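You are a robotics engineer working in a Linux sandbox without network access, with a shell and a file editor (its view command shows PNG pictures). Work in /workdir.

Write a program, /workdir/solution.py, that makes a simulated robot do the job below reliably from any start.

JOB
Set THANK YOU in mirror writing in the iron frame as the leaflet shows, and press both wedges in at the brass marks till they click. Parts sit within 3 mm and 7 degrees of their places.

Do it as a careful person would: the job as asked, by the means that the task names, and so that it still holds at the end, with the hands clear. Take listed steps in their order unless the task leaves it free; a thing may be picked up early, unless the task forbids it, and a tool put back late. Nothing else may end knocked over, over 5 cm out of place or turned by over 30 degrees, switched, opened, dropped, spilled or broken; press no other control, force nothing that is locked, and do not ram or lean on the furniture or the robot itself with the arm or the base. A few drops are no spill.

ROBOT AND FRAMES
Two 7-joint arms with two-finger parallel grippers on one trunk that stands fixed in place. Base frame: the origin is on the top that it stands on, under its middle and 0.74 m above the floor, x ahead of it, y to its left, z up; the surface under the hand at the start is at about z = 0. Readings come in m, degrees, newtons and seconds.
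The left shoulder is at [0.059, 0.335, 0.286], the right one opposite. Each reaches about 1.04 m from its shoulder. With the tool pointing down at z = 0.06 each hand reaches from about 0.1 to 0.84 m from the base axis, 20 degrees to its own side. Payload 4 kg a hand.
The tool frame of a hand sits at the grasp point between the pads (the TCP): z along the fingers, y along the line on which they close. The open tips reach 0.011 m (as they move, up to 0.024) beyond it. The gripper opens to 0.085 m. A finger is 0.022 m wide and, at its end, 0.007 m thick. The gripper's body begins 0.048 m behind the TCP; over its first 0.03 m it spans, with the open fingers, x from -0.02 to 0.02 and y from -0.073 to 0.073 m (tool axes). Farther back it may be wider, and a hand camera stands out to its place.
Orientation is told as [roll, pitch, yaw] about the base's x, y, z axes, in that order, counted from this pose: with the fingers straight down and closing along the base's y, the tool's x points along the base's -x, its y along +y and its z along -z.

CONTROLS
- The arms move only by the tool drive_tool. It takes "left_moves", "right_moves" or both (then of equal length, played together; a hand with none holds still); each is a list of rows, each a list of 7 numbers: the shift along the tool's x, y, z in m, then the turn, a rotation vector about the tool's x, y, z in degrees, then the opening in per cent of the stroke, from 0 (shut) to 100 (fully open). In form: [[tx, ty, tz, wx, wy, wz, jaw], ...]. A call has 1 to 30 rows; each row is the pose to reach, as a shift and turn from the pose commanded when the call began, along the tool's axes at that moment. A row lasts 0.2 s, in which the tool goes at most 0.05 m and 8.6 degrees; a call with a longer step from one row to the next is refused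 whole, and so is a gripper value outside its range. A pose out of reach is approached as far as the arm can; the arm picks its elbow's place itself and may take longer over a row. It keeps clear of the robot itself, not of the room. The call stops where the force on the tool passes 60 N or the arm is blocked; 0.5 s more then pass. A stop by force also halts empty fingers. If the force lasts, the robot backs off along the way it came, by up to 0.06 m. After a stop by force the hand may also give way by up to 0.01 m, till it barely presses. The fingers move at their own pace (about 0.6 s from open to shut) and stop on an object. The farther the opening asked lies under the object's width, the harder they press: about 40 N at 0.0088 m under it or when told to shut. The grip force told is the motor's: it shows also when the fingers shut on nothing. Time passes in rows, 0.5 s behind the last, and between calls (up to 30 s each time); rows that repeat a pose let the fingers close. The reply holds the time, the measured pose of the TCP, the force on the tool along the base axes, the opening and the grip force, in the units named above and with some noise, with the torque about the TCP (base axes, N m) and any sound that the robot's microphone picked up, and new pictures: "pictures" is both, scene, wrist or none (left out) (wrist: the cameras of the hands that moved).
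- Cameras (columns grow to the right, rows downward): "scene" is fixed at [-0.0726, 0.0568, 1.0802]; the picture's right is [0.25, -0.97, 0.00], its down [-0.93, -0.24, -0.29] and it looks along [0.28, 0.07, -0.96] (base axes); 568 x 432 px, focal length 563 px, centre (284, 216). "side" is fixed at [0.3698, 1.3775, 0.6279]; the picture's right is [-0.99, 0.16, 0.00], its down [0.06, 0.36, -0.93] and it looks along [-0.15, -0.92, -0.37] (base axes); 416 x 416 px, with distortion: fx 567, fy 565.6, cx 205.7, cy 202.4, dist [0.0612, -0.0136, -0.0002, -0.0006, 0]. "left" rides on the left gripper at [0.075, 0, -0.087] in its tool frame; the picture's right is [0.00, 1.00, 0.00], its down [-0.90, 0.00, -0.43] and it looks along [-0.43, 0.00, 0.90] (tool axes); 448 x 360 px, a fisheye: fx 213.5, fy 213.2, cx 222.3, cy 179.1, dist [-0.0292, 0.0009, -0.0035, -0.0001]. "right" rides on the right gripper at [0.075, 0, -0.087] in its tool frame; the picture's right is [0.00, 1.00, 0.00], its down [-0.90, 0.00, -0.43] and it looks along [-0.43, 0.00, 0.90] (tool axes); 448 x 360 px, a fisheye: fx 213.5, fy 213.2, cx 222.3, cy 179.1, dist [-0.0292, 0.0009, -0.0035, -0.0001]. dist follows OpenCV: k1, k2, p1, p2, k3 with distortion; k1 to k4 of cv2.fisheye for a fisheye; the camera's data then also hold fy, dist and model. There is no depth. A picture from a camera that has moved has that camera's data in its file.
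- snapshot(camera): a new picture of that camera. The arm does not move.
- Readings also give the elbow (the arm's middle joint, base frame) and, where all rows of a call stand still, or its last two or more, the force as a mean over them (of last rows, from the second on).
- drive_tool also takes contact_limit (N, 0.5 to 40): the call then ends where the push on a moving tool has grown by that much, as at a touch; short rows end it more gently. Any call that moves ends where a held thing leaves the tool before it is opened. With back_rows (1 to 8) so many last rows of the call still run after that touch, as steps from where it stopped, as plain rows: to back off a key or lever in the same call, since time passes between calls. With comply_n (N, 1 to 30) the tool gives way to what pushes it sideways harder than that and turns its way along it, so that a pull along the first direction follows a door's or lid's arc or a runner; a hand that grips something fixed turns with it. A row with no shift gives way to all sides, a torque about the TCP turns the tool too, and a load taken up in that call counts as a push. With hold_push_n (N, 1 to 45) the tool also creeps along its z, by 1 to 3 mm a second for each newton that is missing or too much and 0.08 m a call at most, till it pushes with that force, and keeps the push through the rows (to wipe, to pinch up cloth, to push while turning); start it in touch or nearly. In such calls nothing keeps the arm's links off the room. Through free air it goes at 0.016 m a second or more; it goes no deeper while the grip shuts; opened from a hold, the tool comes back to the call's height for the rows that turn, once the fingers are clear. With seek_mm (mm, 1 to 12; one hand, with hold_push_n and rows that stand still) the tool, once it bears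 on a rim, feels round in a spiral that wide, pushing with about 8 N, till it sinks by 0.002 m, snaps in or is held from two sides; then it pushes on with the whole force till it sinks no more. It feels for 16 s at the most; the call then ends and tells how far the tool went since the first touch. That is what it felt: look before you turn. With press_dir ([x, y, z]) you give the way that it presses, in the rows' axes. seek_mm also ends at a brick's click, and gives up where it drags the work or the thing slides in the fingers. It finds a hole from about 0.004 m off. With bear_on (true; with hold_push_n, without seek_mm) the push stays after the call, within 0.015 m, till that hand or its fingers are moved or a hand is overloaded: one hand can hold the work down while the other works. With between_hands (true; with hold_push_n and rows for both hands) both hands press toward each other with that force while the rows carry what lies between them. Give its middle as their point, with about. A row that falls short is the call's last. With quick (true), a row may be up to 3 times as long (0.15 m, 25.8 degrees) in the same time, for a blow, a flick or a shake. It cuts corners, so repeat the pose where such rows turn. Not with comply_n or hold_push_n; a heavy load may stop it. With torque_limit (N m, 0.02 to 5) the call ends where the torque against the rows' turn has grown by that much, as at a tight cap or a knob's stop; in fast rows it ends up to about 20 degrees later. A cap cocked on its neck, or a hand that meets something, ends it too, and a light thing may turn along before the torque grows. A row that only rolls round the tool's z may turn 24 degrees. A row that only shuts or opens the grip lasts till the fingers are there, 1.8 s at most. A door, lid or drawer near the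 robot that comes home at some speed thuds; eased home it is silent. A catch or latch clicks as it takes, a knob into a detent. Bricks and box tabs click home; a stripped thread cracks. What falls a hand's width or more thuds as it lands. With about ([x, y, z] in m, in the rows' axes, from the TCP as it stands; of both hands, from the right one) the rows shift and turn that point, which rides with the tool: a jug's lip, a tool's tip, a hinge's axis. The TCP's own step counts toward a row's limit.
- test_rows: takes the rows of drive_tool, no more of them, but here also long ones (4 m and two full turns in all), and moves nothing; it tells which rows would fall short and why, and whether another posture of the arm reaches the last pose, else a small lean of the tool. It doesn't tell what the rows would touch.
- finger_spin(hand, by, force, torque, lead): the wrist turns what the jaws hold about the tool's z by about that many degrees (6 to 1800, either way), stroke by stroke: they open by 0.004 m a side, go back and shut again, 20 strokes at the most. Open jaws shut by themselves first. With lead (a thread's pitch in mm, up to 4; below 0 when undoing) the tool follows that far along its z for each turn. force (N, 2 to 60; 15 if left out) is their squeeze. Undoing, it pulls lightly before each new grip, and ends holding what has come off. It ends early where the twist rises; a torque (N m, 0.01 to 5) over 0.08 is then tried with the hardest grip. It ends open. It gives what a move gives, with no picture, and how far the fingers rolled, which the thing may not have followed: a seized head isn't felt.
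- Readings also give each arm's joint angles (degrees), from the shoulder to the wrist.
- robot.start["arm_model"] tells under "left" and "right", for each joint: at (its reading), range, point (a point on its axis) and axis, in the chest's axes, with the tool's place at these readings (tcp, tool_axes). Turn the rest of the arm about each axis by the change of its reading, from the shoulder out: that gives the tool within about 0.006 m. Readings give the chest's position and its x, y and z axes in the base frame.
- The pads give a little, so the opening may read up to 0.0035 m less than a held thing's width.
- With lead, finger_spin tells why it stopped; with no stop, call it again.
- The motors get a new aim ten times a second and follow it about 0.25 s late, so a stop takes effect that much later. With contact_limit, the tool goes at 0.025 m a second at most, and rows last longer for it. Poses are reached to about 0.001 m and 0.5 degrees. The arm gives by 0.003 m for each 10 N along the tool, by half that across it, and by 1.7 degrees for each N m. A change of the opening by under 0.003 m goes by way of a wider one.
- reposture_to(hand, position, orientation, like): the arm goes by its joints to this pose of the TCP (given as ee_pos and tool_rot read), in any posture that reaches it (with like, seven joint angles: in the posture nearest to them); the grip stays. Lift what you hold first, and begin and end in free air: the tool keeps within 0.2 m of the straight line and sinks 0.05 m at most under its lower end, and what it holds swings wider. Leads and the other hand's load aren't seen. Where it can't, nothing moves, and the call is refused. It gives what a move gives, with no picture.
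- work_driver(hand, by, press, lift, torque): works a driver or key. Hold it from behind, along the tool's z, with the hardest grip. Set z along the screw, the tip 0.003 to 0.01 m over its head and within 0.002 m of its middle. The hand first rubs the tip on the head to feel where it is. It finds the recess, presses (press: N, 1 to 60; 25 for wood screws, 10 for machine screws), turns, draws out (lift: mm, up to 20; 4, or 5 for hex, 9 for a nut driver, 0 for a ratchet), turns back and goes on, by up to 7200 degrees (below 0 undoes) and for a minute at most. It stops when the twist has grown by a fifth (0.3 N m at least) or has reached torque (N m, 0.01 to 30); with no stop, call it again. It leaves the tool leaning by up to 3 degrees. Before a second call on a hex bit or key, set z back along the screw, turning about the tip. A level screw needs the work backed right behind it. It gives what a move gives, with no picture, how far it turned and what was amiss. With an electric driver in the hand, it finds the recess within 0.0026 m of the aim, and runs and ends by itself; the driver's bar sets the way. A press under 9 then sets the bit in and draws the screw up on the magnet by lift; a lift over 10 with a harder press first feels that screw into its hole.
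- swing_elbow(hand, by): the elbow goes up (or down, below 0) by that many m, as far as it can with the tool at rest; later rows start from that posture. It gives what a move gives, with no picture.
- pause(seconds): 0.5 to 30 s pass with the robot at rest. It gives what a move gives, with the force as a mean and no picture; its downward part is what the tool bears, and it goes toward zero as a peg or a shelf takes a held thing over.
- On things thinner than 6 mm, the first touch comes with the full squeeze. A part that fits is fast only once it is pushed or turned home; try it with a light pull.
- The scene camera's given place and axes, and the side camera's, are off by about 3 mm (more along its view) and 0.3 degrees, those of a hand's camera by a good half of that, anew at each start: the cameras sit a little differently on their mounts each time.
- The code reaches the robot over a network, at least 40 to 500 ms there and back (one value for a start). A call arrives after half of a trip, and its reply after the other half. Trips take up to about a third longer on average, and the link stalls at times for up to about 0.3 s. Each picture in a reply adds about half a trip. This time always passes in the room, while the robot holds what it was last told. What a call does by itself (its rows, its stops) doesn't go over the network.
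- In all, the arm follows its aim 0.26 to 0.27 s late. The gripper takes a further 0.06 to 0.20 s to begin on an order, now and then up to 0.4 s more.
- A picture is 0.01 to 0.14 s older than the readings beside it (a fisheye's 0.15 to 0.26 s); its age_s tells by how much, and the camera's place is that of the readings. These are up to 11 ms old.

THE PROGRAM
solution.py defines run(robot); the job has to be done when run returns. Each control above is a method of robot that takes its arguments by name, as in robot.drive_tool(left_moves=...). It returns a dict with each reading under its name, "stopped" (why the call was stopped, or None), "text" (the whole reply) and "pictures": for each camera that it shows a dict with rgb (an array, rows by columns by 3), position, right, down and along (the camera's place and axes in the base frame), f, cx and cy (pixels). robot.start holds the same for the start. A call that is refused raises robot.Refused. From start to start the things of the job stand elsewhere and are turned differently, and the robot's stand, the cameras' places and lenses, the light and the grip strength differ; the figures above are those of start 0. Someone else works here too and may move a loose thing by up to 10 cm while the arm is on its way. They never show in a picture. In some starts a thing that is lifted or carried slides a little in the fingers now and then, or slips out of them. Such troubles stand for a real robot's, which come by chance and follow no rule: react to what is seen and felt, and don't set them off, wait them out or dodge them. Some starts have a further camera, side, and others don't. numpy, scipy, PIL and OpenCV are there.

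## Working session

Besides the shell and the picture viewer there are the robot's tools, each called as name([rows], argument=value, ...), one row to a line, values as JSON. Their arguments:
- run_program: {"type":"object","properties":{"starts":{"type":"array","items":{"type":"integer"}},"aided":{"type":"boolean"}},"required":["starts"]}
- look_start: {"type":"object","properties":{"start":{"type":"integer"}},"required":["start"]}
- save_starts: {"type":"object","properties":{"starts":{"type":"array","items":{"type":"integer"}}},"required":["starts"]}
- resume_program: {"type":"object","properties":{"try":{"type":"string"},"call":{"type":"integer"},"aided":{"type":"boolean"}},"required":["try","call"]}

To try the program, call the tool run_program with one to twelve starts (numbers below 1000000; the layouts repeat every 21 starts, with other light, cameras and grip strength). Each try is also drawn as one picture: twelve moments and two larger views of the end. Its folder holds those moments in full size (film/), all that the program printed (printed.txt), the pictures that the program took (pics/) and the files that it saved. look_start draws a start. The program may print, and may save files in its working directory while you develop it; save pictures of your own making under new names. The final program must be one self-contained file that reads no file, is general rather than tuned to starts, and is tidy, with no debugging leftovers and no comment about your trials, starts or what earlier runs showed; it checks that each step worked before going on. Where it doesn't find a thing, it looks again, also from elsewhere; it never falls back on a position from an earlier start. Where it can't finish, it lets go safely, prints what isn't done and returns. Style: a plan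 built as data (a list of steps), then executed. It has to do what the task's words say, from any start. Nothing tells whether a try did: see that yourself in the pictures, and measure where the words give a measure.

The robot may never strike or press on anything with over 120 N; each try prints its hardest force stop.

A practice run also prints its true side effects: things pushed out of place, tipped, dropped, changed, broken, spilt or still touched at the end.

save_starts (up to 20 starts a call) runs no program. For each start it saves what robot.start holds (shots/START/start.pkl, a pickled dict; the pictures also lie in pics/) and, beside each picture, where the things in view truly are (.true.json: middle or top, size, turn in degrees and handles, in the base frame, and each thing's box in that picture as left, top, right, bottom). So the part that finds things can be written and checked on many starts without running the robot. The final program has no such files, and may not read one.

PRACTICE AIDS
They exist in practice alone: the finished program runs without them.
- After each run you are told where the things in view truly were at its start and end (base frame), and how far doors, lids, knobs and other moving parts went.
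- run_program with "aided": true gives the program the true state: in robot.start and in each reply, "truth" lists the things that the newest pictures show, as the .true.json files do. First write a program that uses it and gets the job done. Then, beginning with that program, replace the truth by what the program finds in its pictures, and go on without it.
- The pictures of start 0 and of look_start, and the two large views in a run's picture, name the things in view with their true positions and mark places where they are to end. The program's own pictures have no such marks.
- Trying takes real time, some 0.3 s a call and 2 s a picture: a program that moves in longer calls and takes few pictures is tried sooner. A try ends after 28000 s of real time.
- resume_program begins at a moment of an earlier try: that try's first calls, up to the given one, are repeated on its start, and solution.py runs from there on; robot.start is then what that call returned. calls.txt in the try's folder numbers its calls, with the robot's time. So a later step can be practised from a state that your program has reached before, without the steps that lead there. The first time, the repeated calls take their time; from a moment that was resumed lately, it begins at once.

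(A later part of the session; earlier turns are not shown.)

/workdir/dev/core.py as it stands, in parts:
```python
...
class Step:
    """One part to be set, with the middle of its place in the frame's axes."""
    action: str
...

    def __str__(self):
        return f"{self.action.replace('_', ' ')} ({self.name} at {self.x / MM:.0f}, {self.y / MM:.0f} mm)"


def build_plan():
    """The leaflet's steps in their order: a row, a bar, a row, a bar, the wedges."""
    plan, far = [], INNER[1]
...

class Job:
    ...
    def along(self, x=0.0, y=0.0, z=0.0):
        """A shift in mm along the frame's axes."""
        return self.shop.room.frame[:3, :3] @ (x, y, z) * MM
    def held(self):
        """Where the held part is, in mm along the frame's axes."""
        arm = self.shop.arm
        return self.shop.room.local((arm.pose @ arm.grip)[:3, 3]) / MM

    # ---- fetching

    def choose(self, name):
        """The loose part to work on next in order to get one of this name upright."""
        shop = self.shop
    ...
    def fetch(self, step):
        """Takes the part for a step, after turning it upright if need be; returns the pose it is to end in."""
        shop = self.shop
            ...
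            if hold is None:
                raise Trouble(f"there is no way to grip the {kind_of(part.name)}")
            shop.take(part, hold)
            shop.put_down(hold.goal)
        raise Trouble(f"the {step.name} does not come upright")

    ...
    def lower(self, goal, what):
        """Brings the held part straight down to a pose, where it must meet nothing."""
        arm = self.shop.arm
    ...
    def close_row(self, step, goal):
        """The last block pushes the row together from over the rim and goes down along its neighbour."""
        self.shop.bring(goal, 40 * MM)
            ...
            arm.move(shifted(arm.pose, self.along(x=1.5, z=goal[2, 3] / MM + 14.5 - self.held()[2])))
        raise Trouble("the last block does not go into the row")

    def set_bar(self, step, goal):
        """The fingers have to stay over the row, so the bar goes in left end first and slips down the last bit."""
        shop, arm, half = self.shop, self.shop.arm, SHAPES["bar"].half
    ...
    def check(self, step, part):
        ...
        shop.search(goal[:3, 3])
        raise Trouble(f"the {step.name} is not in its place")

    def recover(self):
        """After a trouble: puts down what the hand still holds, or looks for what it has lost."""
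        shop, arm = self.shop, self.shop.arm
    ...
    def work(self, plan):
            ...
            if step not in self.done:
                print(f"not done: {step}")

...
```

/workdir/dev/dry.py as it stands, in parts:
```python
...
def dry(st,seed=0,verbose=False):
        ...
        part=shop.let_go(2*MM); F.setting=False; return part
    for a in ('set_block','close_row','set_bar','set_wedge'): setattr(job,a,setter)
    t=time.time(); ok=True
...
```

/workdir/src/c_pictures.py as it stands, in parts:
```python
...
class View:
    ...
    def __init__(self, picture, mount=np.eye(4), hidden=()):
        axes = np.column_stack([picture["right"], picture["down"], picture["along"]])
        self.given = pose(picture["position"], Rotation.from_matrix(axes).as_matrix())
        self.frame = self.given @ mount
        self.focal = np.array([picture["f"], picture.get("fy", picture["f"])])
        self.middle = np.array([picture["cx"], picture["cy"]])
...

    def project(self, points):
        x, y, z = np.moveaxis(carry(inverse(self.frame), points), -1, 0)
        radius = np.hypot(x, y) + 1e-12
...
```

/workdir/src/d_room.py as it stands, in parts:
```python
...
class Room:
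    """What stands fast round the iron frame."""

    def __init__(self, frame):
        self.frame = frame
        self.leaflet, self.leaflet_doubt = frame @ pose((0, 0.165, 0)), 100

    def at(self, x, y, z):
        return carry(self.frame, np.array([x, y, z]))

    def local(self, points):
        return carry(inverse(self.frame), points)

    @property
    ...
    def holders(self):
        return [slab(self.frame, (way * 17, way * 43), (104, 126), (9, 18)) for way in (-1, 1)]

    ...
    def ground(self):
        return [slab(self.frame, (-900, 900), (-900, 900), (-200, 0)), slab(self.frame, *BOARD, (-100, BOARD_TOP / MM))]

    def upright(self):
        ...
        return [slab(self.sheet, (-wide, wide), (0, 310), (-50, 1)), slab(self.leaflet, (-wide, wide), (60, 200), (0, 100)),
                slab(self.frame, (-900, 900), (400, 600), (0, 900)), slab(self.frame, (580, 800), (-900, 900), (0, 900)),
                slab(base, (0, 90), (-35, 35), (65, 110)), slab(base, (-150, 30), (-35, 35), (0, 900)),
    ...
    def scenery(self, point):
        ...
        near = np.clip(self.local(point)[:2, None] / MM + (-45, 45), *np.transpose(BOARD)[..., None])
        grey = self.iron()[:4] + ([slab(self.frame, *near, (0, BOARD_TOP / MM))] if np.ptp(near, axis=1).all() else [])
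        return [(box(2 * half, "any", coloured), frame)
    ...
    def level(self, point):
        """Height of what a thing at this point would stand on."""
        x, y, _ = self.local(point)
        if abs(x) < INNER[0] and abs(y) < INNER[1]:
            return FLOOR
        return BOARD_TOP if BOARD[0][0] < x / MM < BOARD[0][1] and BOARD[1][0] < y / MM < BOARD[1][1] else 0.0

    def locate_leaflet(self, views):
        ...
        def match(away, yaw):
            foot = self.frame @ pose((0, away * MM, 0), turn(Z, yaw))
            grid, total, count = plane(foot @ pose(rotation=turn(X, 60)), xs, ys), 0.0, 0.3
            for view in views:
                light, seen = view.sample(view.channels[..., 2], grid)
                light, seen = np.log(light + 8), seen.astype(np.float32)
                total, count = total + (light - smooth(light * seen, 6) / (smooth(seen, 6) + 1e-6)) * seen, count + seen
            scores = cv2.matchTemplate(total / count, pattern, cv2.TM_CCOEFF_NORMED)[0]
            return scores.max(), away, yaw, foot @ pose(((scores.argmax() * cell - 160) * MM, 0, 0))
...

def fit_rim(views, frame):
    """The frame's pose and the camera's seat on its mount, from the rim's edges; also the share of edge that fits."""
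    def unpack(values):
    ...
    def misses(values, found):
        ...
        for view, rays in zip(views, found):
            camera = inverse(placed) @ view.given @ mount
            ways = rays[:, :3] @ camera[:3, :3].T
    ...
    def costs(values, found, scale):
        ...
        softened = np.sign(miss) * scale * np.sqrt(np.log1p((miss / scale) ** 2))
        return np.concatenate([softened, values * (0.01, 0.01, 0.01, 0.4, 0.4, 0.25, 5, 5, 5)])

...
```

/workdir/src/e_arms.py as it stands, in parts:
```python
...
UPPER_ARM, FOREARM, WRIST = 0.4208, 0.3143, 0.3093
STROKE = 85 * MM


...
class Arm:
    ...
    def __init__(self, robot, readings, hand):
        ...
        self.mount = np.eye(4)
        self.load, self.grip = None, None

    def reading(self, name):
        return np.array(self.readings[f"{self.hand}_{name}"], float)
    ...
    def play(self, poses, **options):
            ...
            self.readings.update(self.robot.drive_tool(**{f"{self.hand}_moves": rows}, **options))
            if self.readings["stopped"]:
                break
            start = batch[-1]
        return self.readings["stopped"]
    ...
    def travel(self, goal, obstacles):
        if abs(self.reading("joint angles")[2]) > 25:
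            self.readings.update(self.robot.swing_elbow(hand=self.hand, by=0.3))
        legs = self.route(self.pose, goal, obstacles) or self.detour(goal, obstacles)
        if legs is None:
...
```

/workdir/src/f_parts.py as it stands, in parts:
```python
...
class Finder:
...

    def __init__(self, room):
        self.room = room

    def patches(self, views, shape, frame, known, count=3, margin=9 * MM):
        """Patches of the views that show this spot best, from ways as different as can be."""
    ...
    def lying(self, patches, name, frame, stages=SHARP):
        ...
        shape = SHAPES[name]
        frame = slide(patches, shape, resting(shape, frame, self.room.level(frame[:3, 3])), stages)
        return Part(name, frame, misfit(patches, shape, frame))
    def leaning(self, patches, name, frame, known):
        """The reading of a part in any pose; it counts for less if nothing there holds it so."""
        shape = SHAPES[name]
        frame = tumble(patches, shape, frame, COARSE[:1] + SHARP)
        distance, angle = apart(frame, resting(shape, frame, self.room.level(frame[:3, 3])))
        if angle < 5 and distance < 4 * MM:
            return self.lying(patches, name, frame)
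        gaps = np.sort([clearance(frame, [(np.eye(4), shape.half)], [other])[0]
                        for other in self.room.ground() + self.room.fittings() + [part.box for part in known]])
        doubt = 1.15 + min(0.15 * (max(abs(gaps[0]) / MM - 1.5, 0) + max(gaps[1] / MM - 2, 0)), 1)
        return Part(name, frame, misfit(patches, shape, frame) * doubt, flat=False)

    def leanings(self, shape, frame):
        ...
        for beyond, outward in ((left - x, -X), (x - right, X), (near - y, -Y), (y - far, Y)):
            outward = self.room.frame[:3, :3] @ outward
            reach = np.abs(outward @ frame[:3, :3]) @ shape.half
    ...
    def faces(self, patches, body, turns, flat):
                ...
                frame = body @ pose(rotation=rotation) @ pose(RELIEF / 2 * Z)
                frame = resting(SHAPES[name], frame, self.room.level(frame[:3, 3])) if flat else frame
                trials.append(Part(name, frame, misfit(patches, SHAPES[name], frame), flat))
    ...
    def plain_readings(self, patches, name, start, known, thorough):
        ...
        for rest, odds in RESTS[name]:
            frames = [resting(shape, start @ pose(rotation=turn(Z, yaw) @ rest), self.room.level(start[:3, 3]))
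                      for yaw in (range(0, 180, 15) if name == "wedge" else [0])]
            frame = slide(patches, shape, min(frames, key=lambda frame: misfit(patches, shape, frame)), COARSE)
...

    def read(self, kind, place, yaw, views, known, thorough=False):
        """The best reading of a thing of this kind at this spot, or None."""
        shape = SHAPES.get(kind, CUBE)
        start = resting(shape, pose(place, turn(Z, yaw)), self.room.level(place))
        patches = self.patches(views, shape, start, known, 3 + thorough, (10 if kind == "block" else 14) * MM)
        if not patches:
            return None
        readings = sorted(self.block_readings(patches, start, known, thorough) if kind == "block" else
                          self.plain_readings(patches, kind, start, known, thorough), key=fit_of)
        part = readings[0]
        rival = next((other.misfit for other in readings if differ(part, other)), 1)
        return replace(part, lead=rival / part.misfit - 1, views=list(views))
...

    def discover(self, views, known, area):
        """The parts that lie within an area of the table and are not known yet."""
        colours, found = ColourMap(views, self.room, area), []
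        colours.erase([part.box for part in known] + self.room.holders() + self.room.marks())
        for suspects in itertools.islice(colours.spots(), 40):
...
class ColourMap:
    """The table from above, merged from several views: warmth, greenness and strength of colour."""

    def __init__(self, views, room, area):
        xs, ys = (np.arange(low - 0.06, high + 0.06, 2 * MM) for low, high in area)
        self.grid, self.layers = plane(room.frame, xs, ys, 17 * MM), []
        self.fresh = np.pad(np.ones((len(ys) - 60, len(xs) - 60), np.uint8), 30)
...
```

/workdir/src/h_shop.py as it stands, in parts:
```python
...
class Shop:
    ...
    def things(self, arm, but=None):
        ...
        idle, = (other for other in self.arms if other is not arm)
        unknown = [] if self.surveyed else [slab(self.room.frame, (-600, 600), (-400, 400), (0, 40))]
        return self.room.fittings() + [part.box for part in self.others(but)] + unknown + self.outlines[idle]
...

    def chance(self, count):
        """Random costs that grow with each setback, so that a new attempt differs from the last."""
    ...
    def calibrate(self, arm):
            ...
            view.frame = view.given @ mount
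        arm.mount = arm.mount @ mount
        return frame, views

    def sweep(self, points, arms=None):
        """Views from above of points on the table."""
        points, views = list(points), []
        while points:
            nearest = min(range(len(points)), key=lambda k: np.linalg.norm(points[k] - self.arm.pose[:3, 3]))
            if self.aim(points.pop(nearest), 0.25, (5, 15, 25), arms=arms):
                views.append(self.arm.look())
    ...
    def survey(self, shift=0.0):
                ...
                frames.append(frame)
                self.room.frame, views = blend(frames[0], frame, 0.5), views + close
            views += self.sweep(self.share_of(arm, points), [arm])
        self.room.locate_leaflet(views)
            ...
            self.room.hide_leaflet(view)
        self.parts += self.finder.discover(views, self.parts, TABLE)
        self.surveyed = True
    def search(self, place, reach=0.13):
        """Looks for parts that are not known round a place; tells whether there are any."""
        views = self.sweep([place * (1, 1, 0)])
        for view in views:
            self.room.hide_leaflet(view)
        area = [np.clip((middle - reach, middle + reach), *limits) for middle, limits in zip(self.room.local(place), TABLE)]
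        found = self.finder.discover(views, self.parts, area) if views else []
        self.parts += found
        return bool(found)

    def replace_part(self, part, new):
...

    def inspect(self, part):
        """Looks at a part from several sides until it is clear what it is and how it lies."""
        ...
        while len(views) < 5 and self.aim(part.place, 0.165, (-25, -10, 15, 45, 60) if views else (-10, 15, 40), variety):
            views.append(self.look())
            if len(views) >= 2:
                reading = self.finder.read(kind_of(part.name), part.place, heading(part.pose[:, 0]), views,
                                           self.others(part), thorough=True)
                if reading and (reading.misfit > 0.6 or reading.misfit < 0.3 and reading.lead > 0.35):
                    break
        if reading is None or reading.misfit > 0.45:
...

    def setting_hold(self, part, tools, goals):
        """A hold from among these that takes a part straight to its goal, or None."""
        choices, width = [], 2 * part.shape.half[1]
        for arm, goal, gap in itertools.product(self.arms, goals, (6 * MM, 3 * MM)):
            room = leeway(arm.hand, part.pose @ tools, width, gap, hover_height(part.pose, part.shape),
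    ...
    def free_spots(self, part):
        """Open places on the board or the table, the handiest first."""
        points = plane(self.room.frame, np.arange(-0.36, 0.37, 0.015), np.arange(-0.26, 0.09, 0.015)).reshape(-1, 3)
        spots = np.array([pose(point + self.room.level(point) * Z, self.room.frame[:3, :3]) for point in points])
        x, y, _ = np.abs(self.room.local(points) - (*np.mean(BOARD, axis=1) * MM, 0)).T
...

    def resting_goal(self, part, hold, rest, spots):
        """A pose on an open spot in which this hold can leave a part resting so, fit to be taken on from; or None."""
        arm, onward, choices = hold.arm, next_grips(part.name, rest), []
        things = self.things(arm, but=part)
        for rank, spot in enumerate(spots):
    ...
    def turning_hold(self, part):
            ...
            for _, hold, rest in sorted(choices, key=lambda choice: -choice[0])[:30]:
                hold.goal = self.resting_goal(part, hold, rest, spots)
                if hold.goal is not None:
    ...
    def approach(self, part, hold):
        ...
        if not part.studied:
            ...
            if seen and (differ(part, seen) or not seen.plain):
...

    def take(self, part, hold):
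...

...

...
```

```bash
cd /workdir && cp -r src src_old1 && python - <<'E'
def edit(p,*pairs):
    s=open(p).read()
    for a,b in pairs:
        assert s.count(a)==1,(p,a,s.count(a))
        s=s.replace(a,b)
    open(p,'w').write(s)

edit('src/c_pictures.py',
('''        self.given = pose(picture["position"], Rotation.from_matrix(axes).as_matrix())
        self.frame = self.given @ mount
''','''        self.frame = pose(picture["position"], Rotation.from_matrix(axes).as_matrix()) @ mount
'''),
('''    def project(self, points):
''','''    def reseated(self, mount):
        """The same view with the camera sitting differently on its mount."""
        twin = copy.copy(self)
        twin.frame = self.frame @ mount
        return twin

    def project(self, points):
'''))

edit('src/d_room.py',
('''    """What stands fast round the iron frame."""

    def __init__(self, frame):
        self.frame = frame
''','''    """The iron frame and what stands round it. The table's axes are the frame's as it was first found."""

    def __init__(self, frame):
        self.table = self.frame = frame
'''),
('return carry(self.frame, np.array([x, y, z]))','return carry(self.table, np.array([x, y, z]))'),
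('''        return carry(inverse(self.frame), points)
''','''        return carry(inverse(self.table), points)

    def in_frame(self, point):
        return carry(inverse(self.frame), point)
'''),
('slab(self.frame, (way * 17','slab(self.table, (way * 17'),
('[slab(self.frame, (-900, 900), (-900, 900), (-200, 0)), slab(self.frame, *BOARD','[slab(self.table, (-900, 900), (-900, 900), (-200, 0)), slab(self.table, *BOARD'),
('slab(self.frame, (-900, 900), (400, 600), (0, 900)), slab(self.frame, (580','slab(self.table, (-900, 900), (400, 600), (0, 900)), slab(self.table, (580'),
('[slab(self.frame, *near,','[slab(self.table, *near,'),
('''        x, y, _ = self.local(point)
        if abs(x) < INNER[0] and abs(y) < INNER[1]:
            return FLOOR
        return BOARD_TOP if BOARD[0][0] < x / MM < BOARD[0][1] and BOARD[1][0] < y / MM < BOARD[1][1] else 0.0
''','''        if (np.abs(self.in_frame(point)[:2]) < INNER).all():
            return FLOOR
        x, y, _ = self.local(point) / MM
        return BOARD_TOP if BOARD[0][0] < x < BOARD[0][1] and BOARD[1][0] < y < BOARD[1][1] else 0.0

    def perches(self, point):
        """Heights at which a thing at this point may also lie, on the rim or on the type."""
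        return [RIM + 1.5 * MM, TYPE_TOP] if (np.abs(self.in_frame(point)[:2]) < OUTER + 5 * MM).all() else []
'''),
('foot = self.frame @ pose((0, away','foot = self.table @ pose((0, away'),
('def fit_rim(views, frame):','def fit_rim(views, frame, play=1.0):'),
('''    """The frame's pose and the camera's seat on its mount, from the rim's edges; also the share of edge that fits."""''',
 '''    """The frame's pose and the camera's seat on its mount (within its play), from the rim's edges;
    also the share of edge that fits."""'''),
('inverse(placed) @ view.given @ mount','inverse(placed) @ view.frame @ mount'),
('values * (0.01, 0.01, 0.01, 0.4, 0.4, 0.25, 5, 5, 5)])','0.1 * values[:3], values[3:] * (0.4, 0.4, 0.25, 5, 5, 5) / play])'),
('''        for view in views:
            view.frame = view.given @ mount
        found = [rim_rays(view, placed, reach * MM) for view in views]
''','''        found = [rim_rays(view.reseated(mount), placed, reach * MM) for view in views]
'''))

edit('src/e_arms.py',
('''        self.load, self.grip = None, None
''','''        self.load, self.grip = None, None
        self.twist = 15.0  # of the upper arm, as little as it could last be made
'''),
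('''            if self.readings["stopped"]:
                break
''','''            if self.load and self.width < EMPTY:
                raise Trouble(f"the {kind_of(self.load.name)} has slipped out of the fingers")
            if self.readings["stopped"]:
                break
'''),
('STROKE = 85 * MM\n','STROKE, EMPTY = 85 * MM, 4 * MM  # the widest opening, and one in which there can be no part\n'),
('''        if abs(self.reading("joint angles")[2]) > 25:
            self.readings.update(self.robot.swing_elbow(hand=self.hand, by=0.3))
''','''        if abs(self.reading("joint angles")[2]) > self.twist + 10:
            self.readings.update(self.robot.swing_elbow(hand=self.hand, by=0.3))
            self.twist = np.clip(abs(self.reading("joint angles")[2]), 15, 35)
'''))

edit('src/f_parts.py',
('''    def __init__(self, room):
        self.room = room

''','''    def __init__(self, room, perch=0.0):
        self.room, self.perch = room, perch

    def seat(self, shape, frame):
        return resting(shape, frame, max(self.room.level(frame[:3, 3]), self.perch))

    def doubt(self, part, known):
        """By how much a reading counts less if nothing there holds the part as it is read."""
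        gaps = np.sort([clearance(part.pose, [(np.eye(4), part.shape.half)], [other])[0]
                        for other in self.room.ground() + self.room.fittings() + [other.box for other in known]])
        return 1.15 + min(0.15 * (max(abs(gaps[0]) / MM - 1.5, 0) + max(gaps[1] / MM - 2, 0)), 1)

'''),
('frame = slide(patches, shape, resting(shape, frame, self.room.level(frame[:3, 3])), stages)','frame = slide(patches, shape, self.seat(shape, frame), stages)'),
('''        """The reading of a part in any pose; it counts for less if nothing there holds it so."""''','''        """The reading of a part in any pose."""'''),
('apart(frame, resting(shape, frame, self.room.level(frame[:3, 3])))','apart(frame, self.seat(shape, frame))'),
('''        gaps = np.sort([clearance(frame, [(np.eye(4), shape.half)], [other])[0]
                        for other in self.room.ground() + self.room.fittings() + [part.box for part in known]])
        doubt = 1.15 + min(0.15 * (max(abs(gaps[0]) / MM - 1.5, 0) + max(gaps[1] / MM - 2, 0)), 1)
        return Part(name, frame, misfit(patches, shape, frame) * doubt, flat=False)
''','''        part = Part(name, frame, misfit(patches, shape, frame), flat=False)
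        return replace(part, misfit=part.misfit * self.doubt(part, known))
'''),
('outward = self.room.frame[:3, :3] @ outward','outward = self.room.table[:3, :3] @ outward'),
('frame = resting(SHAPES[name], frame, self.room.level(frame[:3, 3])) if flat else frame','frame = self.seat(SHAPES[name], frame) if flat else frame'),
('''            frames = [resting(shape, start @ pose(rotation=turn(Z, yaw) @ rest), self.room.level(start[:3, 3]))
''','''            frames = [self.seat(shape, start @ pose(rotation=turn(Z, yaw) @ rest))
'''),
('''    def read(self, kind, place, yaw, views, known, thorough=False):
        """The best reading of a thing of this kind at this spot, or None."""
        shape = SHAPES.get(kind, CUBE)
        start = resting(shape, pose(place, turn(Z, yaw)), self.room.level(place))
        patches = self.patches(views, shape, start, known, 3 + thorough, (10 if kind == "block" else 14) * MM)
        if not patches:
            return None
        readings = sorted(self.block_readings(patches, start, known, thorough) if kind == "block" else
                          self.plain_readings(patches, kind, start, known, thorough), key=fit_of)
        part = readings[0]
''','''    def readings(self, kind, place, yaw, views, known, thorough):
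        shape = SHAPES.get(kind, CUBE)
        start = self.seat(shape, pose(place, turn(Z, yaw)))
        patches = self.patches(views, shape, start, known, 3 + thorough, (10 if kind == "block" else 14) * MM)
        if not patches:
            return []
        readings = (self.block_readings(patches, start, known, thorough) if kind == "block" else
                    self.plain_readings(patches, kind, start, known, thorough))
        return [replace(part, misfit=part.misfit * self.doubt(part, known), flat=False) if self.perch and part.flat else part
                for part in readings]

    def read(self, kind, place, yaw, views, known, thorough=False):
        """The best reading of a thing of this kind at this spot, or None."""
        readings = sorted((part for perch in [0.0, *self.room.perches(place)]
                           for part in Finder(self.room, perch).readings(kind, place, yaw, views, known, thorough)), key=fit_of)
        if not readings:
            return None
        part = readings[0]
'''),
('''    def discover(self, views, known, area):
        """The parts that lie within an area of the table and are not known yet."""
        colours, found = ColourMap(views, self.room, area), []
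''','''    def discover(self, colours, views, known):
        """The parts that a map of colours shows and that are not known yet."""
        found = []
'''),
('''    """The table from above, merged from several views: warmth, greenness and strength of colour."""

    def __init__(self, views, room, area):''','''    """An area of the table from above, merged from several views: warmth, greenness and strength of colour."""

    def __init__(self, views, room, area, height=17 * MM):'''),
('plane(room.frame, xs, ys, 17 * MM)','plane(room.table, xs, ys, height)'))

edit('src/h_shop.py',
('[slab(self.room.frame, (-600, 600)','[slab(self.room.table, (-600, 600)'),
('''        for view in views:
            view.frame = view.given @ mount
        arm.mount = arm.mount @ mount
        return frame, views
''','''        arm.mount = arm.mount @ mount
        return frame, [view.reseated(mount) for view in views]

    def follow_frame(self, view):
        """Notes where a view shows the frame, which is loose on its board."""
        frame, _, share = fit_rim([view], self.room.frame, play=0.01)
        if share > 0.3:
            self.room.frame = frame
'''),
('''                self.room.frame, views = blend(frames[0], frame, 0.5), views + close
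''','''                self.room.table = self.room.frame = blend(frames[0], frame, 0.5)
                views += close
'''),
('self.parts += self.finder.discover(views, self.parts, TABLE)','self.parts += self.finder.discover(ColourMap(views, self.room, TABLE), views, self.parts)'),
('''        """Looks for parts that are not known round a place; tells whether there are any."""
        views = self.sweep([place * (1, 1, 0)])
        for view in views:
            self.room.hide_leaflet(view)
        area = [np.clip((middle - reach, middle + reach), *limits) for middle, limits in zip(self.room.local(place), TABLE)]
        found = self.finder.discover(views, self.parts, area) if views else []
        self.parts += found
        return bool(found)
''','''        """Looks round a place for parts that are not known."""
        area = [np.clip((middle - reach, middle + reach), *limits) for middle, limits in zip(self.room.local(place), TABLE)]
        views = [self.look()] if self.aim(place * (1, 1, 0), 0.25, (5, 15, 25)) else []
        found = self.finder.discover(ColourMap(views, self.room, area), views, self.parts) if views else []
        self.parts += found
        if not found and np.linalg.norm(self.room.in_frame(place)[:2]) < reach:
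            self.search_type()

    def search_type(self):
        """Looks aslant over the frame from both sides for a part that lies on top of the type."""
        views, middle = [], carry(self.room.frame, TYPE_TOP * Z)
        for side in (self.room.frame[:3, 1], -self.room.frame[:3, 1]):
            if self.aim(middle, 0.18, (-30, 55), lambda arm, tools, ways: -1000 * ways @ side):
                views.append(self.look())
        for view in views:
            colours = ColourMap([view], self.room, np.outer(OUTER + 10 * MM, (-1, 1)), TYPE_TOP + 10 * MM)
            self.parts += self.finder.discover(colours, views, self.parts)
'''),
('''    def inspect(self, part):''','''    def distrust(self, part):
        """Has a part looked at anew before it is gripped."""
        self.replace_part(part, replace(part, studied=False, lead=0))

    def inspect(self, part):'''),
('''            views.append(self.look())
            if len(views) >= 2:
''','''            views.append(self.look())
            seen = self.finder.refit(part, views[-1], self.others(part))
            if seen and seen.misfit > 2:
                break
            if len(views) >= 2:
'''),
('''        points = plane(self.room.frame, np''','''        points = plane(self.room.table, np'''),
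('self.room.level(point) * Z, self.room.frame[:3, :3])','self.room.level(point) * Z, self.room.table[:3, :3])'),
('''    def resting_goal(self, part, hold, rest, spots):
        """A pose on an open spot in which this hold can leave a part resting so, fit to be taken on from; or None."""
        arm, onward, choices = hold.arm, next_grips(part.name, rest), []
''','''    def resting_goal(self, part, hold, rest, spots, onward):
        """A pose on an open spot in which this hold can leave a part resting so, fit for an onward grip; or None."""
        arm, choices = hold.arm, []
'''),
('self.resting_goal(part, hold, rest, spots)','self.resting_goal(part, hold, rest, spots, next_grips(part.name, rest))'),
('''            seen = self.finder.read(kind_of(part.name), seen.place, heading(seen.pose[:, 0]), seen.views, self.others(part))
            if seen and (differ(part, seen) or not seen.plain):
                self.replace_part(part, seen)
                raise Trouble(f"the {kind_of(part.name)} looks different from near by")
            seen = seen and self.finder.refit(part, view, self.others(part))
        return self.replace_part(part, seen or part)
''','''            anew = self.finder.read(kind_of(part.name), seen.place, heading(seen.pose[:, 0]), seen.views, self.others(part))
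            if anew and (differ(part, anew) or not anew.plain):
                self.replace_part(part, anew)
                raise Trouble(f"the {kind_of(part.name)} looks different from near by")
        return self.replace_part(part, seen)
'''),
('''            arm.move(lifted(tool, height))
            part.studied = part.lead = 0
            raise Trouble(f"the fingers met''','''            self.distrust(part)
            arm.move(lifted(tool, height))
            raise Trouble(f"the fingers met'''),
('''            missed = arm.width
            arm.set_fingers(max(missed, hold.width) + 2 * hold.gap)
            arm.move(lifted(tool, height))
            part.studied = part.lead = 0
''','''            missed = arm.width
            self.distrust(part)
            arm.set_fingers(max(missed, hold.width) + 2 * hold.gap)
            arm.move(lifted(tool, height))
'''),
('''        """Looks at the held part and corrects how it is thought to sit in the fingers."""''','''        """Looks at the held part and notes if it has slid in the fingers."""'''),
('''        if arm.width < 4 * MM:
            raise Trouble(f"the {kind_of(arm.load.name)} has slipped out")
''','''        if arm.width < EMPTY:
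            raise Trouble(f"the {kind_of(arm.load.name)} has slipped out of the fingers")
'''),
('''        if misfit(patches, shape, seen) < 0.7 * misfit(patches, shape, tool @ arm.grip):
''','''        distance, angle = apart(seen, tool @ arm.grip)
        if (distance > 3.5 * MM or angle > 3) and misfit(patches, shape, seen) < 0.6 * misfit(patches, shape, tool @ arm.grip):
'''),
('''        arm.move(lifted(arm.pose, 12 * MM), step=8 * MM)
        arm.move(lifted(arm.pose, height - 12 * MM))
''','''        arm.follow([lifted(arm.pose, rise) for rise in (3 * MM, 7 * MM, 13 * MM, (13 * MM + height) / 2, height)])
'''),
('''        part = Part(arm.load.name, arm.pose @ arm.grip)
        arm.set_fingers(2 * np.abs(arm.grip[1, :3]) @ part.shape.half + 2 * gap)
        arm.load = None
        self.parts.append(part)
''','''        part, arm.load = Part(arm.load.name, arm.pose @ arm.grip), None
        self.parts.append(part)
        arm.set_fingers(max(2 * np.abs(arm.grip[1, :3]) @ part.shape.half, arm.width) + 2 * gap)
'''))
s=open('src/h_shop.py').read()
s+='''
    def put_aside(self):
        """Puts the held part down on an open spot, turned as little as can be."""
        arm = self.arm
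        part = replace(arm.load, pose=arm.pose @ arm.grip)
        hold, spots = Hold(arm, inverse(arm.grip), arm.width, 0), self.free_spots(part)
        for rest in sorted(REST_TURNS, key=lambda rest: -rest[2] @ part.pose[2, :3])[:2]:
            for onward in (next_grips(part.name, rest), []):
                goal = self.resting_goal(part, hold, rest, spots, onward)
                if goal is not None:
                    return self.put_down(goal)
        raise Trouble(f"there is no room to put the {kind_of(part.name)} down")
'''
open('src/h_shop.py','w').write(s)
E
grep -n "twist\|def kind_of" src/*.py | head; cat dev/dry.py | head -80
```

```text
src/e_arms.py:87:        self.twist = 15.0  # of the upper arm, as little as it could last be made
src/e_arms.py:199:        if abs(self.reading("joint angles")[2]) > self.twist + 10:
src/e_arms.py:201:            self.twist = np.clip(abs(self.reading("joint angles")[2]), 15, 35)
src/f_parts.py:16:def kind_of(name):
"""kinematic dry run: true places stand in for the pictures; tests the planning only"""
import sys,time,pickle,traceback,os; sys.path.insert(0,'/workdir/dev'); os.chdir('/workdir')
import core as C
from core import *
from truth import truth
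from geo import work
def nm(t):
    n=t['name']; return n[7].upper() if n.startswith('letter') else 'heart' if 'heart' in n else 'bar' if 'bar' in n else 'wedge' if 'wedge' in n else None
def true_parts(s,room,rng):
    out=[]; T={}
    for q in (s,s+21,s-21):
        if 0<=q<=25 and q==s:
            for t in truth(q):
                if nm(t): T[nm(t),round(t['centre'][0],2),round(t['centre'][1],2)]=t
    for t in T.values():
        n=nm(t); S=SHAPES[n]; c=np.array(t['centre'],float); h=t['foot_top_z'][1]-t['foot_top_z'][0]; R=turn(Z,t['yaw'])
        if t['tilt']>=87:
            ax=np.argmin(np.abs(2*S.half[:2]-h)); R=R@turn(Y if ax==0 else X,rng.choice([-90,90]))
            out.append(Part(n,resting(S,pose(c,R),room.level(c)),.1,True,1))
        elif t['tilt']>2:
            best=None
            for a in range(0,360,5):
              for yaw in (range(0,360,5) if t['tilt']>45 else [t['yaw']]):
                Q=turn(turn(Z,a)@X,t['tilt'])@turn(Z,yaw); F=pose(c,Q)
                gaps=np.sort([clearance(F,[(np.eye(4),S.half)],[o])[0] for o in room.ground()])
                e=abs(2*np.abs(Q[2])@S.half-h)+np.abs(gaps).sum()+1e-4*abs(wrap(heading(Q[:,0])-t['yaw']))
                if best is None or e<best[0]: best=e,F
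            out.append(Part(n,best[1],.1,False,1))
        else: out.append(Part(n,resting(S,pose(c,R),room.level(c)),.1,True,1))
    return out
class Fake:
    class Refused(Exception): pass
    def __init__(s,start):
        s.start=start; s.R={k:v for k,v in start.items()}; s.t=0; s.job=None; s.bumps=[]
    def joints(s,h,T):
        j=joints_for(h,T)[0]; sg=1 if h=='left' else -1
        s.R[h+'_joint angles']=[0,j[1],0,j[2],0,j[4],sg*j[5]]
        s.R[h+'_elbow']=SHOULDERS[h]+UPPER_ARM*Rotation.from_euler('ZY',j[:2],degrees=True).apply(Z)
    def drive_tool(s,contact_limit=None,**k):
        h='left' if 'left_moves' in k else 'right'; rows=k[h+'_moves']; shop=s.job.shop; arm=shop.arms[h=='right']; T0=arm.pose; prev=T0; stop=None
        assert 1<=len(rows)<=30
        for r in rows:
            T=T0@pose(r[:3],Rotation.from_rotvec(r[3:6],degrees=True).as_matrix()); d,a=apart(prev,T)
            assert d<=.05 and a<=8.6,(d,a)
            if contact_limit and arm.load and clearance(T,[(arm.grip,arm.load.shape.half)],shop.room.ground())[0]<0: stop='touch'; break
            if not contact_limit and not s.setting:
                world=(shop.room.ground()+shop.room.fittings())+[p.box for p in s.parts if p is not s.held]
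                g=clearance(T,arm.boxes(),world)[0]
                if g<-1.5*MM and arm.width>4*MM and len(rows)>1: 
                    k=np.argmin([clearance(T,arm.boxes(),[w])[0] for w in world]); b=np.argmin([clearance(T,[x],[world[k]])[0] for x in arm.boxes()])
                    s.bumps.append(f"{g*1e3:.0f}:box{b}:obs{k-len((shop.room.ground()+shop.room.fittings()))}:"+'/'.join(f.name for f in traceback.extract_stack()[-7:-3]))
            prev=T; s.t+=.2
        s.t+=.8
        s.R[h+'_ee_pos']=prev[:3,3]; s.R[h+'_tool_rot']=Rotation.from_matrix(prev[:3,:3]@FINGERS_DOWN).as_euler('xyz',degrees=True); s.joints(h,prev)
        w=rows[-1][6]/100*STROKE
        if w<1e-3 and s.held is None and not s.setting:
            dist=lambda p:np.linalg.norm(np.maximum(np.abs(carry(inverse(p.pose)@prev,(0,0,.024)))-p.shape.half,0)); near=min(s.parts,key=dist)
            if dist(near)<.01: s.held=near; s.rel=inverse(prev)@near.pose; s.fresh=True
        if s.held is not None:
            if arm.load and s.fresh: s.rel=arm.grip.copy(); s.fresh=False
            s.held.pose=prev@s.rel
            if w<1e-3: w=2*s.held.shape.half[np.abs(s.rel[1,:3]).argmax()]
            else:
                p=s.held; p.pose=resting(p.shape,p.pose,shop.room.level(p.place)); p.flat=True; s.held=None
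        s.R[h+'_width']=w; s.R['stopped']=stop
        return dict(s.R)
    def swing_elbow(s,hand,by): s.joints(hand,s.job.shop.arms[hand=='right'].pose); return dict(s.R)
def dry(st,seed=0,verbose=False):
    start=pickle.load(open(f'shots/{st}/start.pkl','rb')); F=Fake(start); F.held=None; F.setting=False
    job=F.job=Job(F); shop=job.shop; o,U,V=work(st); shop.room=room=Room(pose(o,np.column_stack([U,V,Z])))
    L=[t for t in truth(st) if 'leaflet' in t['name']]
    room.leaflet=pose(np.array([*L[0]['centre'][:2],0]),turn(Z,L[0]['yaw']))@pose((0,-.098,0)) if L else room.frame@pose((0,.177,0)); room.leaflet_doubt=0
    F.parts=true_parts(st,room,np.random.default_rng(seed)); log=[]; flips=[]
    def say(*a):
        log.append(' '.join(map(str,a)))
        if verbose: print(*a)
    C.print=say
    class Fi:
        def read(s,kind,place,yaw,views,known,thorough=False):
            p=min(F.parts,key=lambda p:np.linalg.norm(p.place-place)); return replace(p,pose=p.pose.copy())
```

```bash
cd /workdir && cat > src/i_job.py <<'E'


# ---------------------------------------------------------------- the job

ROWS = (("K", "N", "A", "H", "T"), ("heart", "U", "O", "Y", "heart"))  # from the left, seen from the brass marks
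ATTEMPTS, TROUBLES = 8, 40  # setbacks borne in one step, and in all
NUDGE = 2.0  # a push from the side, in N, that leaves the frame where it is


@dataclass(frozen=True)
class Step:
    """One part to be set, with the middle of its place in the frame's axes."""
    name: str
    x: float
    y: float
    depth: float  # how far down from its top the fingers may hold it
    action: str  # how it is put in
    finish: str = ""  # how it is pressed home

    def __str__(self):
        return f"{self.name} at {self.x / MM:.0f}, {self.y / MM:.0f} mm"


def build_plan():
    """The leaflet's steps in their order: a row, a bar, a row, a bar, the wedges."""
    plan, far = [], INNER[1]
    for row, depth in zip(ROWS, (10 * MM, 6.5 * MM)):
        left = -INNER[0]
        for name in row:
            half = SHAPES[name].half
            action = "close_row" if left + 3 * half[0] > INNER[0] else "set_block"
            plan.append(Step(name, left + half[0], far - half[1], depth, action))
            left += 2 * half[0]
        far -= 2 * SHAPES[row[0]].half[1]
        plan.append(Step("bar", 0.0, far - SHAPES["bar"].half[1], 6 * MM, "set_bar", "press_bar"))
        far -= 2 * SHAPES["bar"].half[1]
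    return plan + [Step("wedge", x, (far - INNER[1]) / 2, 9 * MM, "set_wedge", "press_wedge") for x in MARKS]


class Job:
    def __init__(self, robot, plan):
        self.shop, self.plan = Shop(robot), plan
        self.done = []  # the parts that are set, in the plan's order
        self.disturbed = False  # something may have knocked them

    def place_of(self, step):
        return self.shop.room.frame @ pose((step.x, step.y, FLOOR + SHAPES[step.name].half[2]))

    def along(self, x=0.0, y=0.0, z=0.0):
        """A shift in mm along the frame's axes."""
        return self.shop.room.frame[:3, :3] @ (x, y, z) * MM

    def offset(self, step, frame):
        """How far a pose is from a step's place, in mm along the frame's axes."""
        return carry(inverse(self.place_of(step)), frame[:3, 3]) / MM

    def in_place(self, step, part):
        """Whether a part is set; in a row that is still open, the next block will push it to the left."""
        x, y, z = self.offset(step, part.pose)
        slack = 10 if step.action == "set_block" else 0
        return (part.name == step.name and -2.8 < x < 2.8 + slack and abs(y) < 2.5 and abs(z) < 2.5
                and turn_off(step.name, part.pose, self.place_of(step)) < 5)

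    def loose(self):
        return [part for part in self.shop.parts if part not in self.done]

    # ---- fetching

    def choose(self, name):
        """The loose part to work on next in order to get one of this name upright."""
        shop = self.shop
        for look_again in (self.survey_anew, shop.search_type, None):
            loose = [part for part in self.loose() if kind_of(part.name) == kind_of(name)]
            known = [part for part in loose if part.plain or part.studied and part.tilt < 45]
            wanted = [part for part in known if part.name == name] or [part for part in loose if part not in known]
            if wanted:
                return min(wanted, key=lambda part: (part.name != name, part.studied and not part.upright,
                                                     np.linalg.norm(shop.room.in_frame(part.place))))
            if look_again:
                look_again()
        raise Trouble(f"no {name} is to be found")

    def survey_anew(self):
        self.shop.parts = list(self.done)
        self.shop.survey(shift=0.03 * (self.shop.setbacks % 3 - 1))

    def move_out(self, part):
        """Brings a part to an open spot, and nearer to upright."""
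        hold = self.shop.turning_hold(part)
        if hold is None:
            self.shop.distrust(part)
            raise Trouble(f"there is no way to grip the {kind_of(part.name)}")
        self.shop.take(part, hold)
        self.shop.put_down(hold.goal)

    def fetch(self, step):
        """Takes the part for a step, after turning it upright if need be; returns the pose it is to end in."""
        shop = self.shop
        for _ in range(16):
            part = self.choose(step.name)
            if part in self.strays():
                raise Trouble(f"a {kind_of(part.name)} lies loose in the frame")
            if not (part.plain or part.studied):
                shop.inspect(part)
                continue
            ways = symmetries(step.name) if part.upright and part.name == step.name else []
            for same in (same for same in ways if (part.pose[:3, :3] @ same)[2, 2] > 0):
                tools = pose(rotation=same) @ setting_grips(step.name, step.depth)
                hold = shop.setting_hold(part, tools, self.place_of(step) @ pose(rotation=same.T))
                if hold:
                    shop.take(part, hold)
                    return hold.goal
            self.move_out(part)
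        raise Trouble(f"the {step.name} does not come upright")

    # ---- setting

    def lag(self):
        """By how many mm the parts set last still stand to the right of and short of their places."""
        offsets = [(0, 0, 0)] + [self.offset(step, part.pose) for step, part in zip(self.plan, self.done)]
        return max(offsets[-1][0], 0), max(-min(y for _, y, _ in offsets[-5:]), 0)

    def lower(self, goal):
        """Brings the held part straight down to a pose, where it must meet nothing."""
        arm = self.shop.arm
        tool = goal @ inverse(arm.grip)
        arm.move(shifted(tool, (TYPE_TOP + 5 * MM + arm.load.shape.half[2] - goal[2, 3]) * Z))
        if arm.feel(tool, 3, step=3 * MM) and arm.pose[2, 3] > tool[2, 3] + 2 * MM:
            raise Trouble(f"the {arm.load.name} met something on its way down")

    def nudge(self, x=0.0, y=0.0):
        """Moves the hand sideways by up to so many mm along the frame's axes, until it meets something."""
        arm = self.shop.arm
        arm.feel(shifted(arm.pose, self.along(x, y)), NUDGE, step=0.7 * MM)

    def sink(self, step, force, depth):
        """Moves the held part down until it meets this force; returns how many mm it is then over its place."""
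        arm = self.shop.arm
        arm.feel(shifted(arm.pose, self.along(z=-depth)), force, step=1.5 * MM)
        return self.offset(step, arm.pose @ arm.grip)[2]

    def set_block(self, step, goal):
        """A block comes down clear of the others, and is slid to the back and to the left."""
        right, short = self.lag()
        self.shop.bring(goal, 40 * MM)
        self.lower(shifted(goal, self.along(4 + right, -2.5 - short, 2)))
        self.nudge(y=6 + short)
        self.nudge(x=-8 - right, y=-0.3)
        self.sink(step, 6, 7)
        return self.shop.let_go(2 * MM)

    def close_row(self, step, goal):
        """The last block pushes the row together from over the rim and goes down along its neighbour."""
        arm, (right, short) = self.shop.arm, self.lag()
        self.shop.bring(goal, 40 * MM)
        self.lower(shifted(goal, self.along(4 + right, -1.5 - short, 14.5)))
        for lean in (0.8, 1.4, 0.2, 1.8):
            self.nudge(x=-10 - right)
            arm.move(shifted(arm.pose, self.along(x=-lean)))
            height = self.sink(step, 9, 20)
            if height < 5.5:
                arm.move(shifted(arm.pose, self.along(x=lean, z=1.5)))
                self.nudge(y=3 + short)
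                return self.shop.let_go(2 * MM)
            arm.move(shifted(arm.pose, self.along(2 + lean, -0.7, 14.5 - height)))
        raise Trouble("the last block does not go into the row")

    def set_bar(self, step, goal):
        """The fingers have to stay over the row, so the bar goes in left end first and slips down the last bit."""
        shop, arm, place = self.shop, self.shop.arm, self.place_of(step)
        shop.bring(shifted(goal, self.along(y=-22)), 40 * MM)
        same, foot, low = inverse(place) @ goal, SHAPES["bar"].half * (-1, 0, -1), RIM - 5 * MM
        x, _, z = carry(same @ inverse(arm.grip), tip(arm.width) * Z) - foot
        dip = np.degrees(np.arcsin((TYPE_TOP + 1.5 * MM - low) / np.hypot(x, z)) - np.arctan2(z, x))
        dipped = place @ pose(foot + (low - FLOOR) * Z, turn(Y, -dip)) @ pose(-foot) @ same
        self.lower(shifted(dipped, self.along(4, -4.5 - self.lag()[1] / 2)))
        self.nudge(y=9)
        self.nudge(x=-9, y=-0.3)
        return shop.let_go(2 * MM, 18 * MM)

    def set_wedge(self, step, goal):
        """A wedge is stood in the gap behind its brass mark."""
        self.shop.bring(goal, 40 * MM)
        self.lower(shifted(goal, self.along(y=-self.lag()[1] / 2, z=15)))
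        if self.sink(step, 6, 17) > 9:
            raise Trouble("the wedge does not go into the gap")
        return self.shop.let_go(3 * MM, 30 * MM)

    def touch(self, x, y, height, force):
        """Comes down with the shut fingertips on something of about this height; returns where they stop."""
        shop = self.shop
        tools = np.array([shop.room.frame @ pose((x, y, height + tip(0)), hand_turn(yaw)) for yaw in (0, 180)])
        arm, tool = shop.handiest(tools)
        over = shifted(tool, (TYPE_TOP + 16 * MM - height) * Z)
        arm.set_fingers(0)
        shop.go(arm, over)
        if not arm.feel(shifted(tool, 3 * MM * Z), force, step=3 * MM):
            arm.feel(shifted(tool, -6 * MM * Z), force, step=MM)
        return arm.pose[2, 3] - tip(0)

    def press_bar(self, step):
        top = FLOOR + 2 * SHAPES["bar"].half[2]
        height = self.touch(0.04, step.y - 7.5 * MM, top, 6)
        self.shop.arm.move(lifted(self.shop.arm.pose, 50 * MM))
        if height > top + 2.5 * MM:
            raise Trouble("the bar does not lie flat")

    def press_wedge(self, step):
        top = FLOOR + 2 * SHAPES["wedge"].half[2]
        self.touch(step.x, step.y, top, 4)
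        arm = self.shop.arm
        for force in (8, 15, 25, 40):
            arm.feel(shifted(arm.pose, -15 * MM * Z), force, step=MM)
        arm.move(lifted(arm.pose, 50 * MM))

    # ---- checking

    def locate(self, step, part, view):
        """Notes where a view shows a part that is in the frame; tells whether it is in its place."""
        shop, place = self.shop, self.place_of(step)
        shifts = (0, 5, 10) if kind_of(step.name) == "block" else (0,)
        readings = [shop.finder.refit(Part(step.name, shifted(place, self.along(x))), view, shop.others(part)) for x in shifts]
        seen = min(filter(None, readings), key=fit_of, default=None)
        if seen is None or seen.misfit > 0.35:
            return False
        part.name, part.pose = seen.name, seen.pose
        return self.in_place(step, part)

    def overlook(self):
        """A view of the frame from above."""
        shop = self.shop
        if not shop.aim(carry(shop.room.frame, RIM * Z), 0.19, (5, 15, 25)):
            raise Trouble("there is no way to look at the frame")
        view = shop.look()
        shop.follow_frame(view)
        return view

    def check(self, step, part):
        """Looks, if need be twice, whether a part that was just set is in its place."""
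        shop = self.shop
        shop.arm.set_fingers(STROKE)
        view = shop.look()
        shop.follow_frame(view)
        if not (self.locate(step, part, view) or self.locate(step, part, self.overlook())):
            shop.distrust(part)
            raise Trouble(f"the {step.name} is not in its place")
        self.done.append(part)

    def misplaced(self):
        """Looks at all that is set; returns the numbers of the steps whose parts are not in their places."""
        numbers = range(len(self.done))
        for _ in range(2):
            if numbers:
                view = self.overlook()
                numbers = sorted(k for k in reversed(numbers) if not self.locate(self.plan[k], self.done[k], view))
        return numbers

    def strays(self):
        """The loose parts that lie in or on the frame."""
        space = slab(self.shop.room.frame, *np.outer(OUTER / MM - 3, (-1, 1)), (FLOOR / MM, 80))
        return [part for part in self.loose() if clearance(part.pose, [(np.eye(4), part.shape.half)], [space])[0] < 0]

    def clear_frame(self):
        """Takes out what lies loose in the frame, and sees whether the row under way has suffered."""
        shop = self.shop
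        for _ in range(16):
            part = max(self.strays(), key=lambda part: shop.room.in_frame(part.place) @ (1, -1, 10), default=None)
            if part is None:
                break
            self.disturbed = True
            if part.studied:
                self.move_out(part)
            else:
                shop.inspect(part)
        if self.disturbed:
            knocked = [k for k in self.misplaced() if all(kind_of(part.name) == "block" for part in self.done[k:])]
            self.disturbed = False
            if knocked:
                while len(self.done) > knocked[0]:
                    shop.distrust(self.done.pop())
                raise Trouble(f"the {self.plan[knocked[0]].name} has been knocked out of its place")

    def landed(self, step):
        """A loose part that has come to lie just where a step wants it, or None."""
        for part in self.strays():
            if not part.studied:
                self.shop.inspect(part)
        return next((part for part in self.strays() if self.in_place(step, part)), None)

    # ---- working through the plan

    def carry_out(self, step):
        part = self.landed(step)
        if part is None:
            self.clear_frame()
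            part = getattr(self, step.action)(step, self.fetch(step))
        if step.finish:
            getattr(self, step.finish)(step)
        self.check(step, part)

    def recover(self):
        """After a trouble: puts down what the hand still holds, or looks for what it has lost."""
        shop, arm = self.shop, self.shop.arm
        arm.rest()
        tool, lost = arm.pose, bool(arm.load) and arm.width < EMPTY
        if lost:
            arm.load = None
        self.disturbed |= bool(self.done) and np.linalg.norm(shop.room.in_frame(tool[:3, 3])[:2]) < 0.15
        if tool[2, 3] < 0.09:
            arm.move(lifted(tool, 0.1 - tool[2, 3]))
        if arm.load:
            shop.put_aside()
        elif lost:
            shop.search(tool[:3, 3], reach=0.18)

    def work(self):
        """Goes through the plan, trying a step anew after each trouble."""
        shop, troubles = self.shop, 0
        while len(self.done) < len(self.plan) and shop.setbacks < ATTEMPTS and troubles < TROUBLES:
            try:
                if shop.setbacks:
                    self.recover()
                if not shop.surveyed:
                    shop.find_frame()
                    shop.survey()
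                self.carry_out(self.plan[len(self.done)])
                shop.setbacks = 0
            except (Trouble, shop.robot.Refused) as trouble:
                print(f"{self.plan[len(self.done)]}: {trouble}")
                shop.setbacks, troubles = shop.setbacks + 1, troubles + 1

    def let_down(self):
        """Lets go safely of a part that is still held."""
        arm = self.shop.arm
        self.recover()
        if arm.load:
            arm.feel(shifted(arm.pose, -arm.pose[2, 3] * Z), 3, step=8 * MM)
            self.shop.let_go(6 * MM)

    def report(self):
        for k in self.misplaced():
            print(f"not seen in its place: {self.plan[k]}")

    def end(self):
        """Frees the hands, looks the work over once more and tells what is not done."""
        shop = self.shop
        for action in (self.let_down, self.report, lambda: shop.park(shop.arm)) if shop.room else ():
            try:
                action()
            except (Trouble, shop.robot.Refused) as trouble:
                print(trouble)
        for step in self.plan[len(self.done):]:
            print(f"not done: {step}")


def run(robot):
    job = Job(robot, build_plan())
    job.work()
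    job.end()
E
python - <<'E'
def edit(p,*pairs):
    s=open(p).read()
    for a,b in pairs:
        assert s.count(a)==1,(p,a,s.count(a))
        s=s.replace(a,b)
    open(p,'w').write(s)
edit('/workdir/src/h_shop.py',
('def setting_hold(self, part, tools, goals):','def setting_hold(self, part, tools, goal):'),
('for arm, goal, gap in itertools.product(self.arms, goals, (6 * MM, 3 * MM)):','for arm, gap in itertools.product(self.arms, (6 * MM, 3 * MM)):'),
('''    def chance(self, count):''','''    def handiest(self, tools):
        """The arm and the tool pose from among these that are the easiest to bring together."""
        costs = np.array([self.effort(arm, tools) + 1e4 * ~reachable(arm.hand, tools) for arm in self.arms])
        which, k = np.unravel_index(costs.argmin(), costs.shape)
        return self.arms[which], tools[k]

    def chance(self, count):'''))
edit('/workdir/src/i_job.py',
('''        arm, tool = shop.handiest(tools)
        over = shifted(tool, (TYPE_TOP + 16 * MM - height) * Z)
        arm.set_fingers(0)
        shop.go(arm, over)
''','''        arm, tool = shop.handiest(tools)
        arm.set_fingers(0)
        shop.go(arm, shifted(tool, 25 * MM * Z))
'''),
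('''        arm = self.shop.arm
        self.recover()
        if arm.load:
            arm.feel(''','''        arm = self.shop.arm
        if arm.load:
            arm.feel('''),
('''        for action in (self.let_down, self.report, lambda: shop.park(shop.arm)) if shop.room else ():
''','''        actions = [self.recover] * bool(shop.arm.load) + [self.let_down, self.report, lambda: shop.park(shop.arm)]
        for action in actions if shop.room else []:
'''))
E
sed -n 80,140p dev/dry.py
```

```text
            p=min(F.parts,key=lambda p:np.linalg.norm(p.place-place)); return replace(p,pose=p.pose.copy())
        def refit(s,part,view,known): return replace(part,misfit=.1)
        def discover(s,views,known,area): return [replace(p,pose=p.pose.copy()) for p in F.parts if all(np.linalg.norm(p.place-k.place)>.008 for k in known)]
    shop.finder=Fi()
    class Vw:
        def __init__(s,arm): s.eye=carry(arm.pose,arm.lens)
    def look(self): F.t+=1; return Vw(self)
    Arm.look=look; room.hide_leaflet=lambda v:None; room.locate_leaflet=lambda v:True; shop.check_grip=lambda *a:None
    shop.calibrate=lambda arm:(room.frame,[])
    pd=shop.put_down; th=shop.turning_hold
    def thold(part):
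        h=th(part)
        if verbose: print('  hold',part.name,np.round(room.local(part.place),3),'up',np.round(part.pose[2,:3],1),'signdir',np.round(part.pose[:3,2]@room.frame[:3,:3],1),h and (h.arm.hand,round(h.width*1e3),round(h.gap*1e3),h.skew,np.round(h.tool[:3,2],2),np.round(h.tool[:3,3]*1e3),'rest',np.round(h.goal[2,:3])))
        return h
    shop.turning_hold=thold
    def put(goal,*a):
        r=pd(goal,*a); flips.append(shop.parts[-1].name); 
        if verbose: print('  put',shop.parts[-1].name,np.round(room.local(goal[:3,3]),3),'tilt',round(shop.parts[-1].tilt))
        if len(flips)>14 or flips[-5:]==flips[-1:]*5: raise RuntimeError('loop '+' '.join(flips))
        return r
    shop.put_down=put
    def setter(step,goal):
        shop.bring(goal,40*MM); arm=shop.arm; F.setting=True
        arm.move(goal@inverse(arm.grip)); g=clearance(arm.pose,hand_boxes(arm.width+4*MM),room.fittings())[0]
        if g<0: say('tight',step,round(g*1e3,1))
        part=shop.let_go(2*MM); F.setting=False; return part
    for a in ('set_block','close_row','set_bar','set_wedge'): setattr(job,a,setter)
    t=time.time(); ok=True
    try:
        shop.park(min(shop.arms,key=lambda arm:np.linalg.norm(arm.pose[:3,3]-SHOULDERS[arm.hand]))); shop.survey()
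        for step in build_plan():
            if not job.carry_out(step): ok=False; break
        shop.park(shop.arm)
    except Exception as e: ok=False; log.append(traceback.format_exc()[-(900 if verbose else 200):])
    print(st,'OK ' if ok else 'BAD',len(F.parts),f'sim {F.t:.0f} cpu {time.time()-t:.0f}','flips',' '.join(flips),'bumps',F.bumps[-2:],*['\n     '+l for l in dict.fromkeys(log)][:5],flush=True)
    return job,F
if __name__=='__main__':
    a=[x for x in sys.argv[1:] if x.isdigit()]
    for st in (map(int,a) if a else range(21)): dry(st,int(os.environ.get('SEED',0)),'v' in sys.argv)
```

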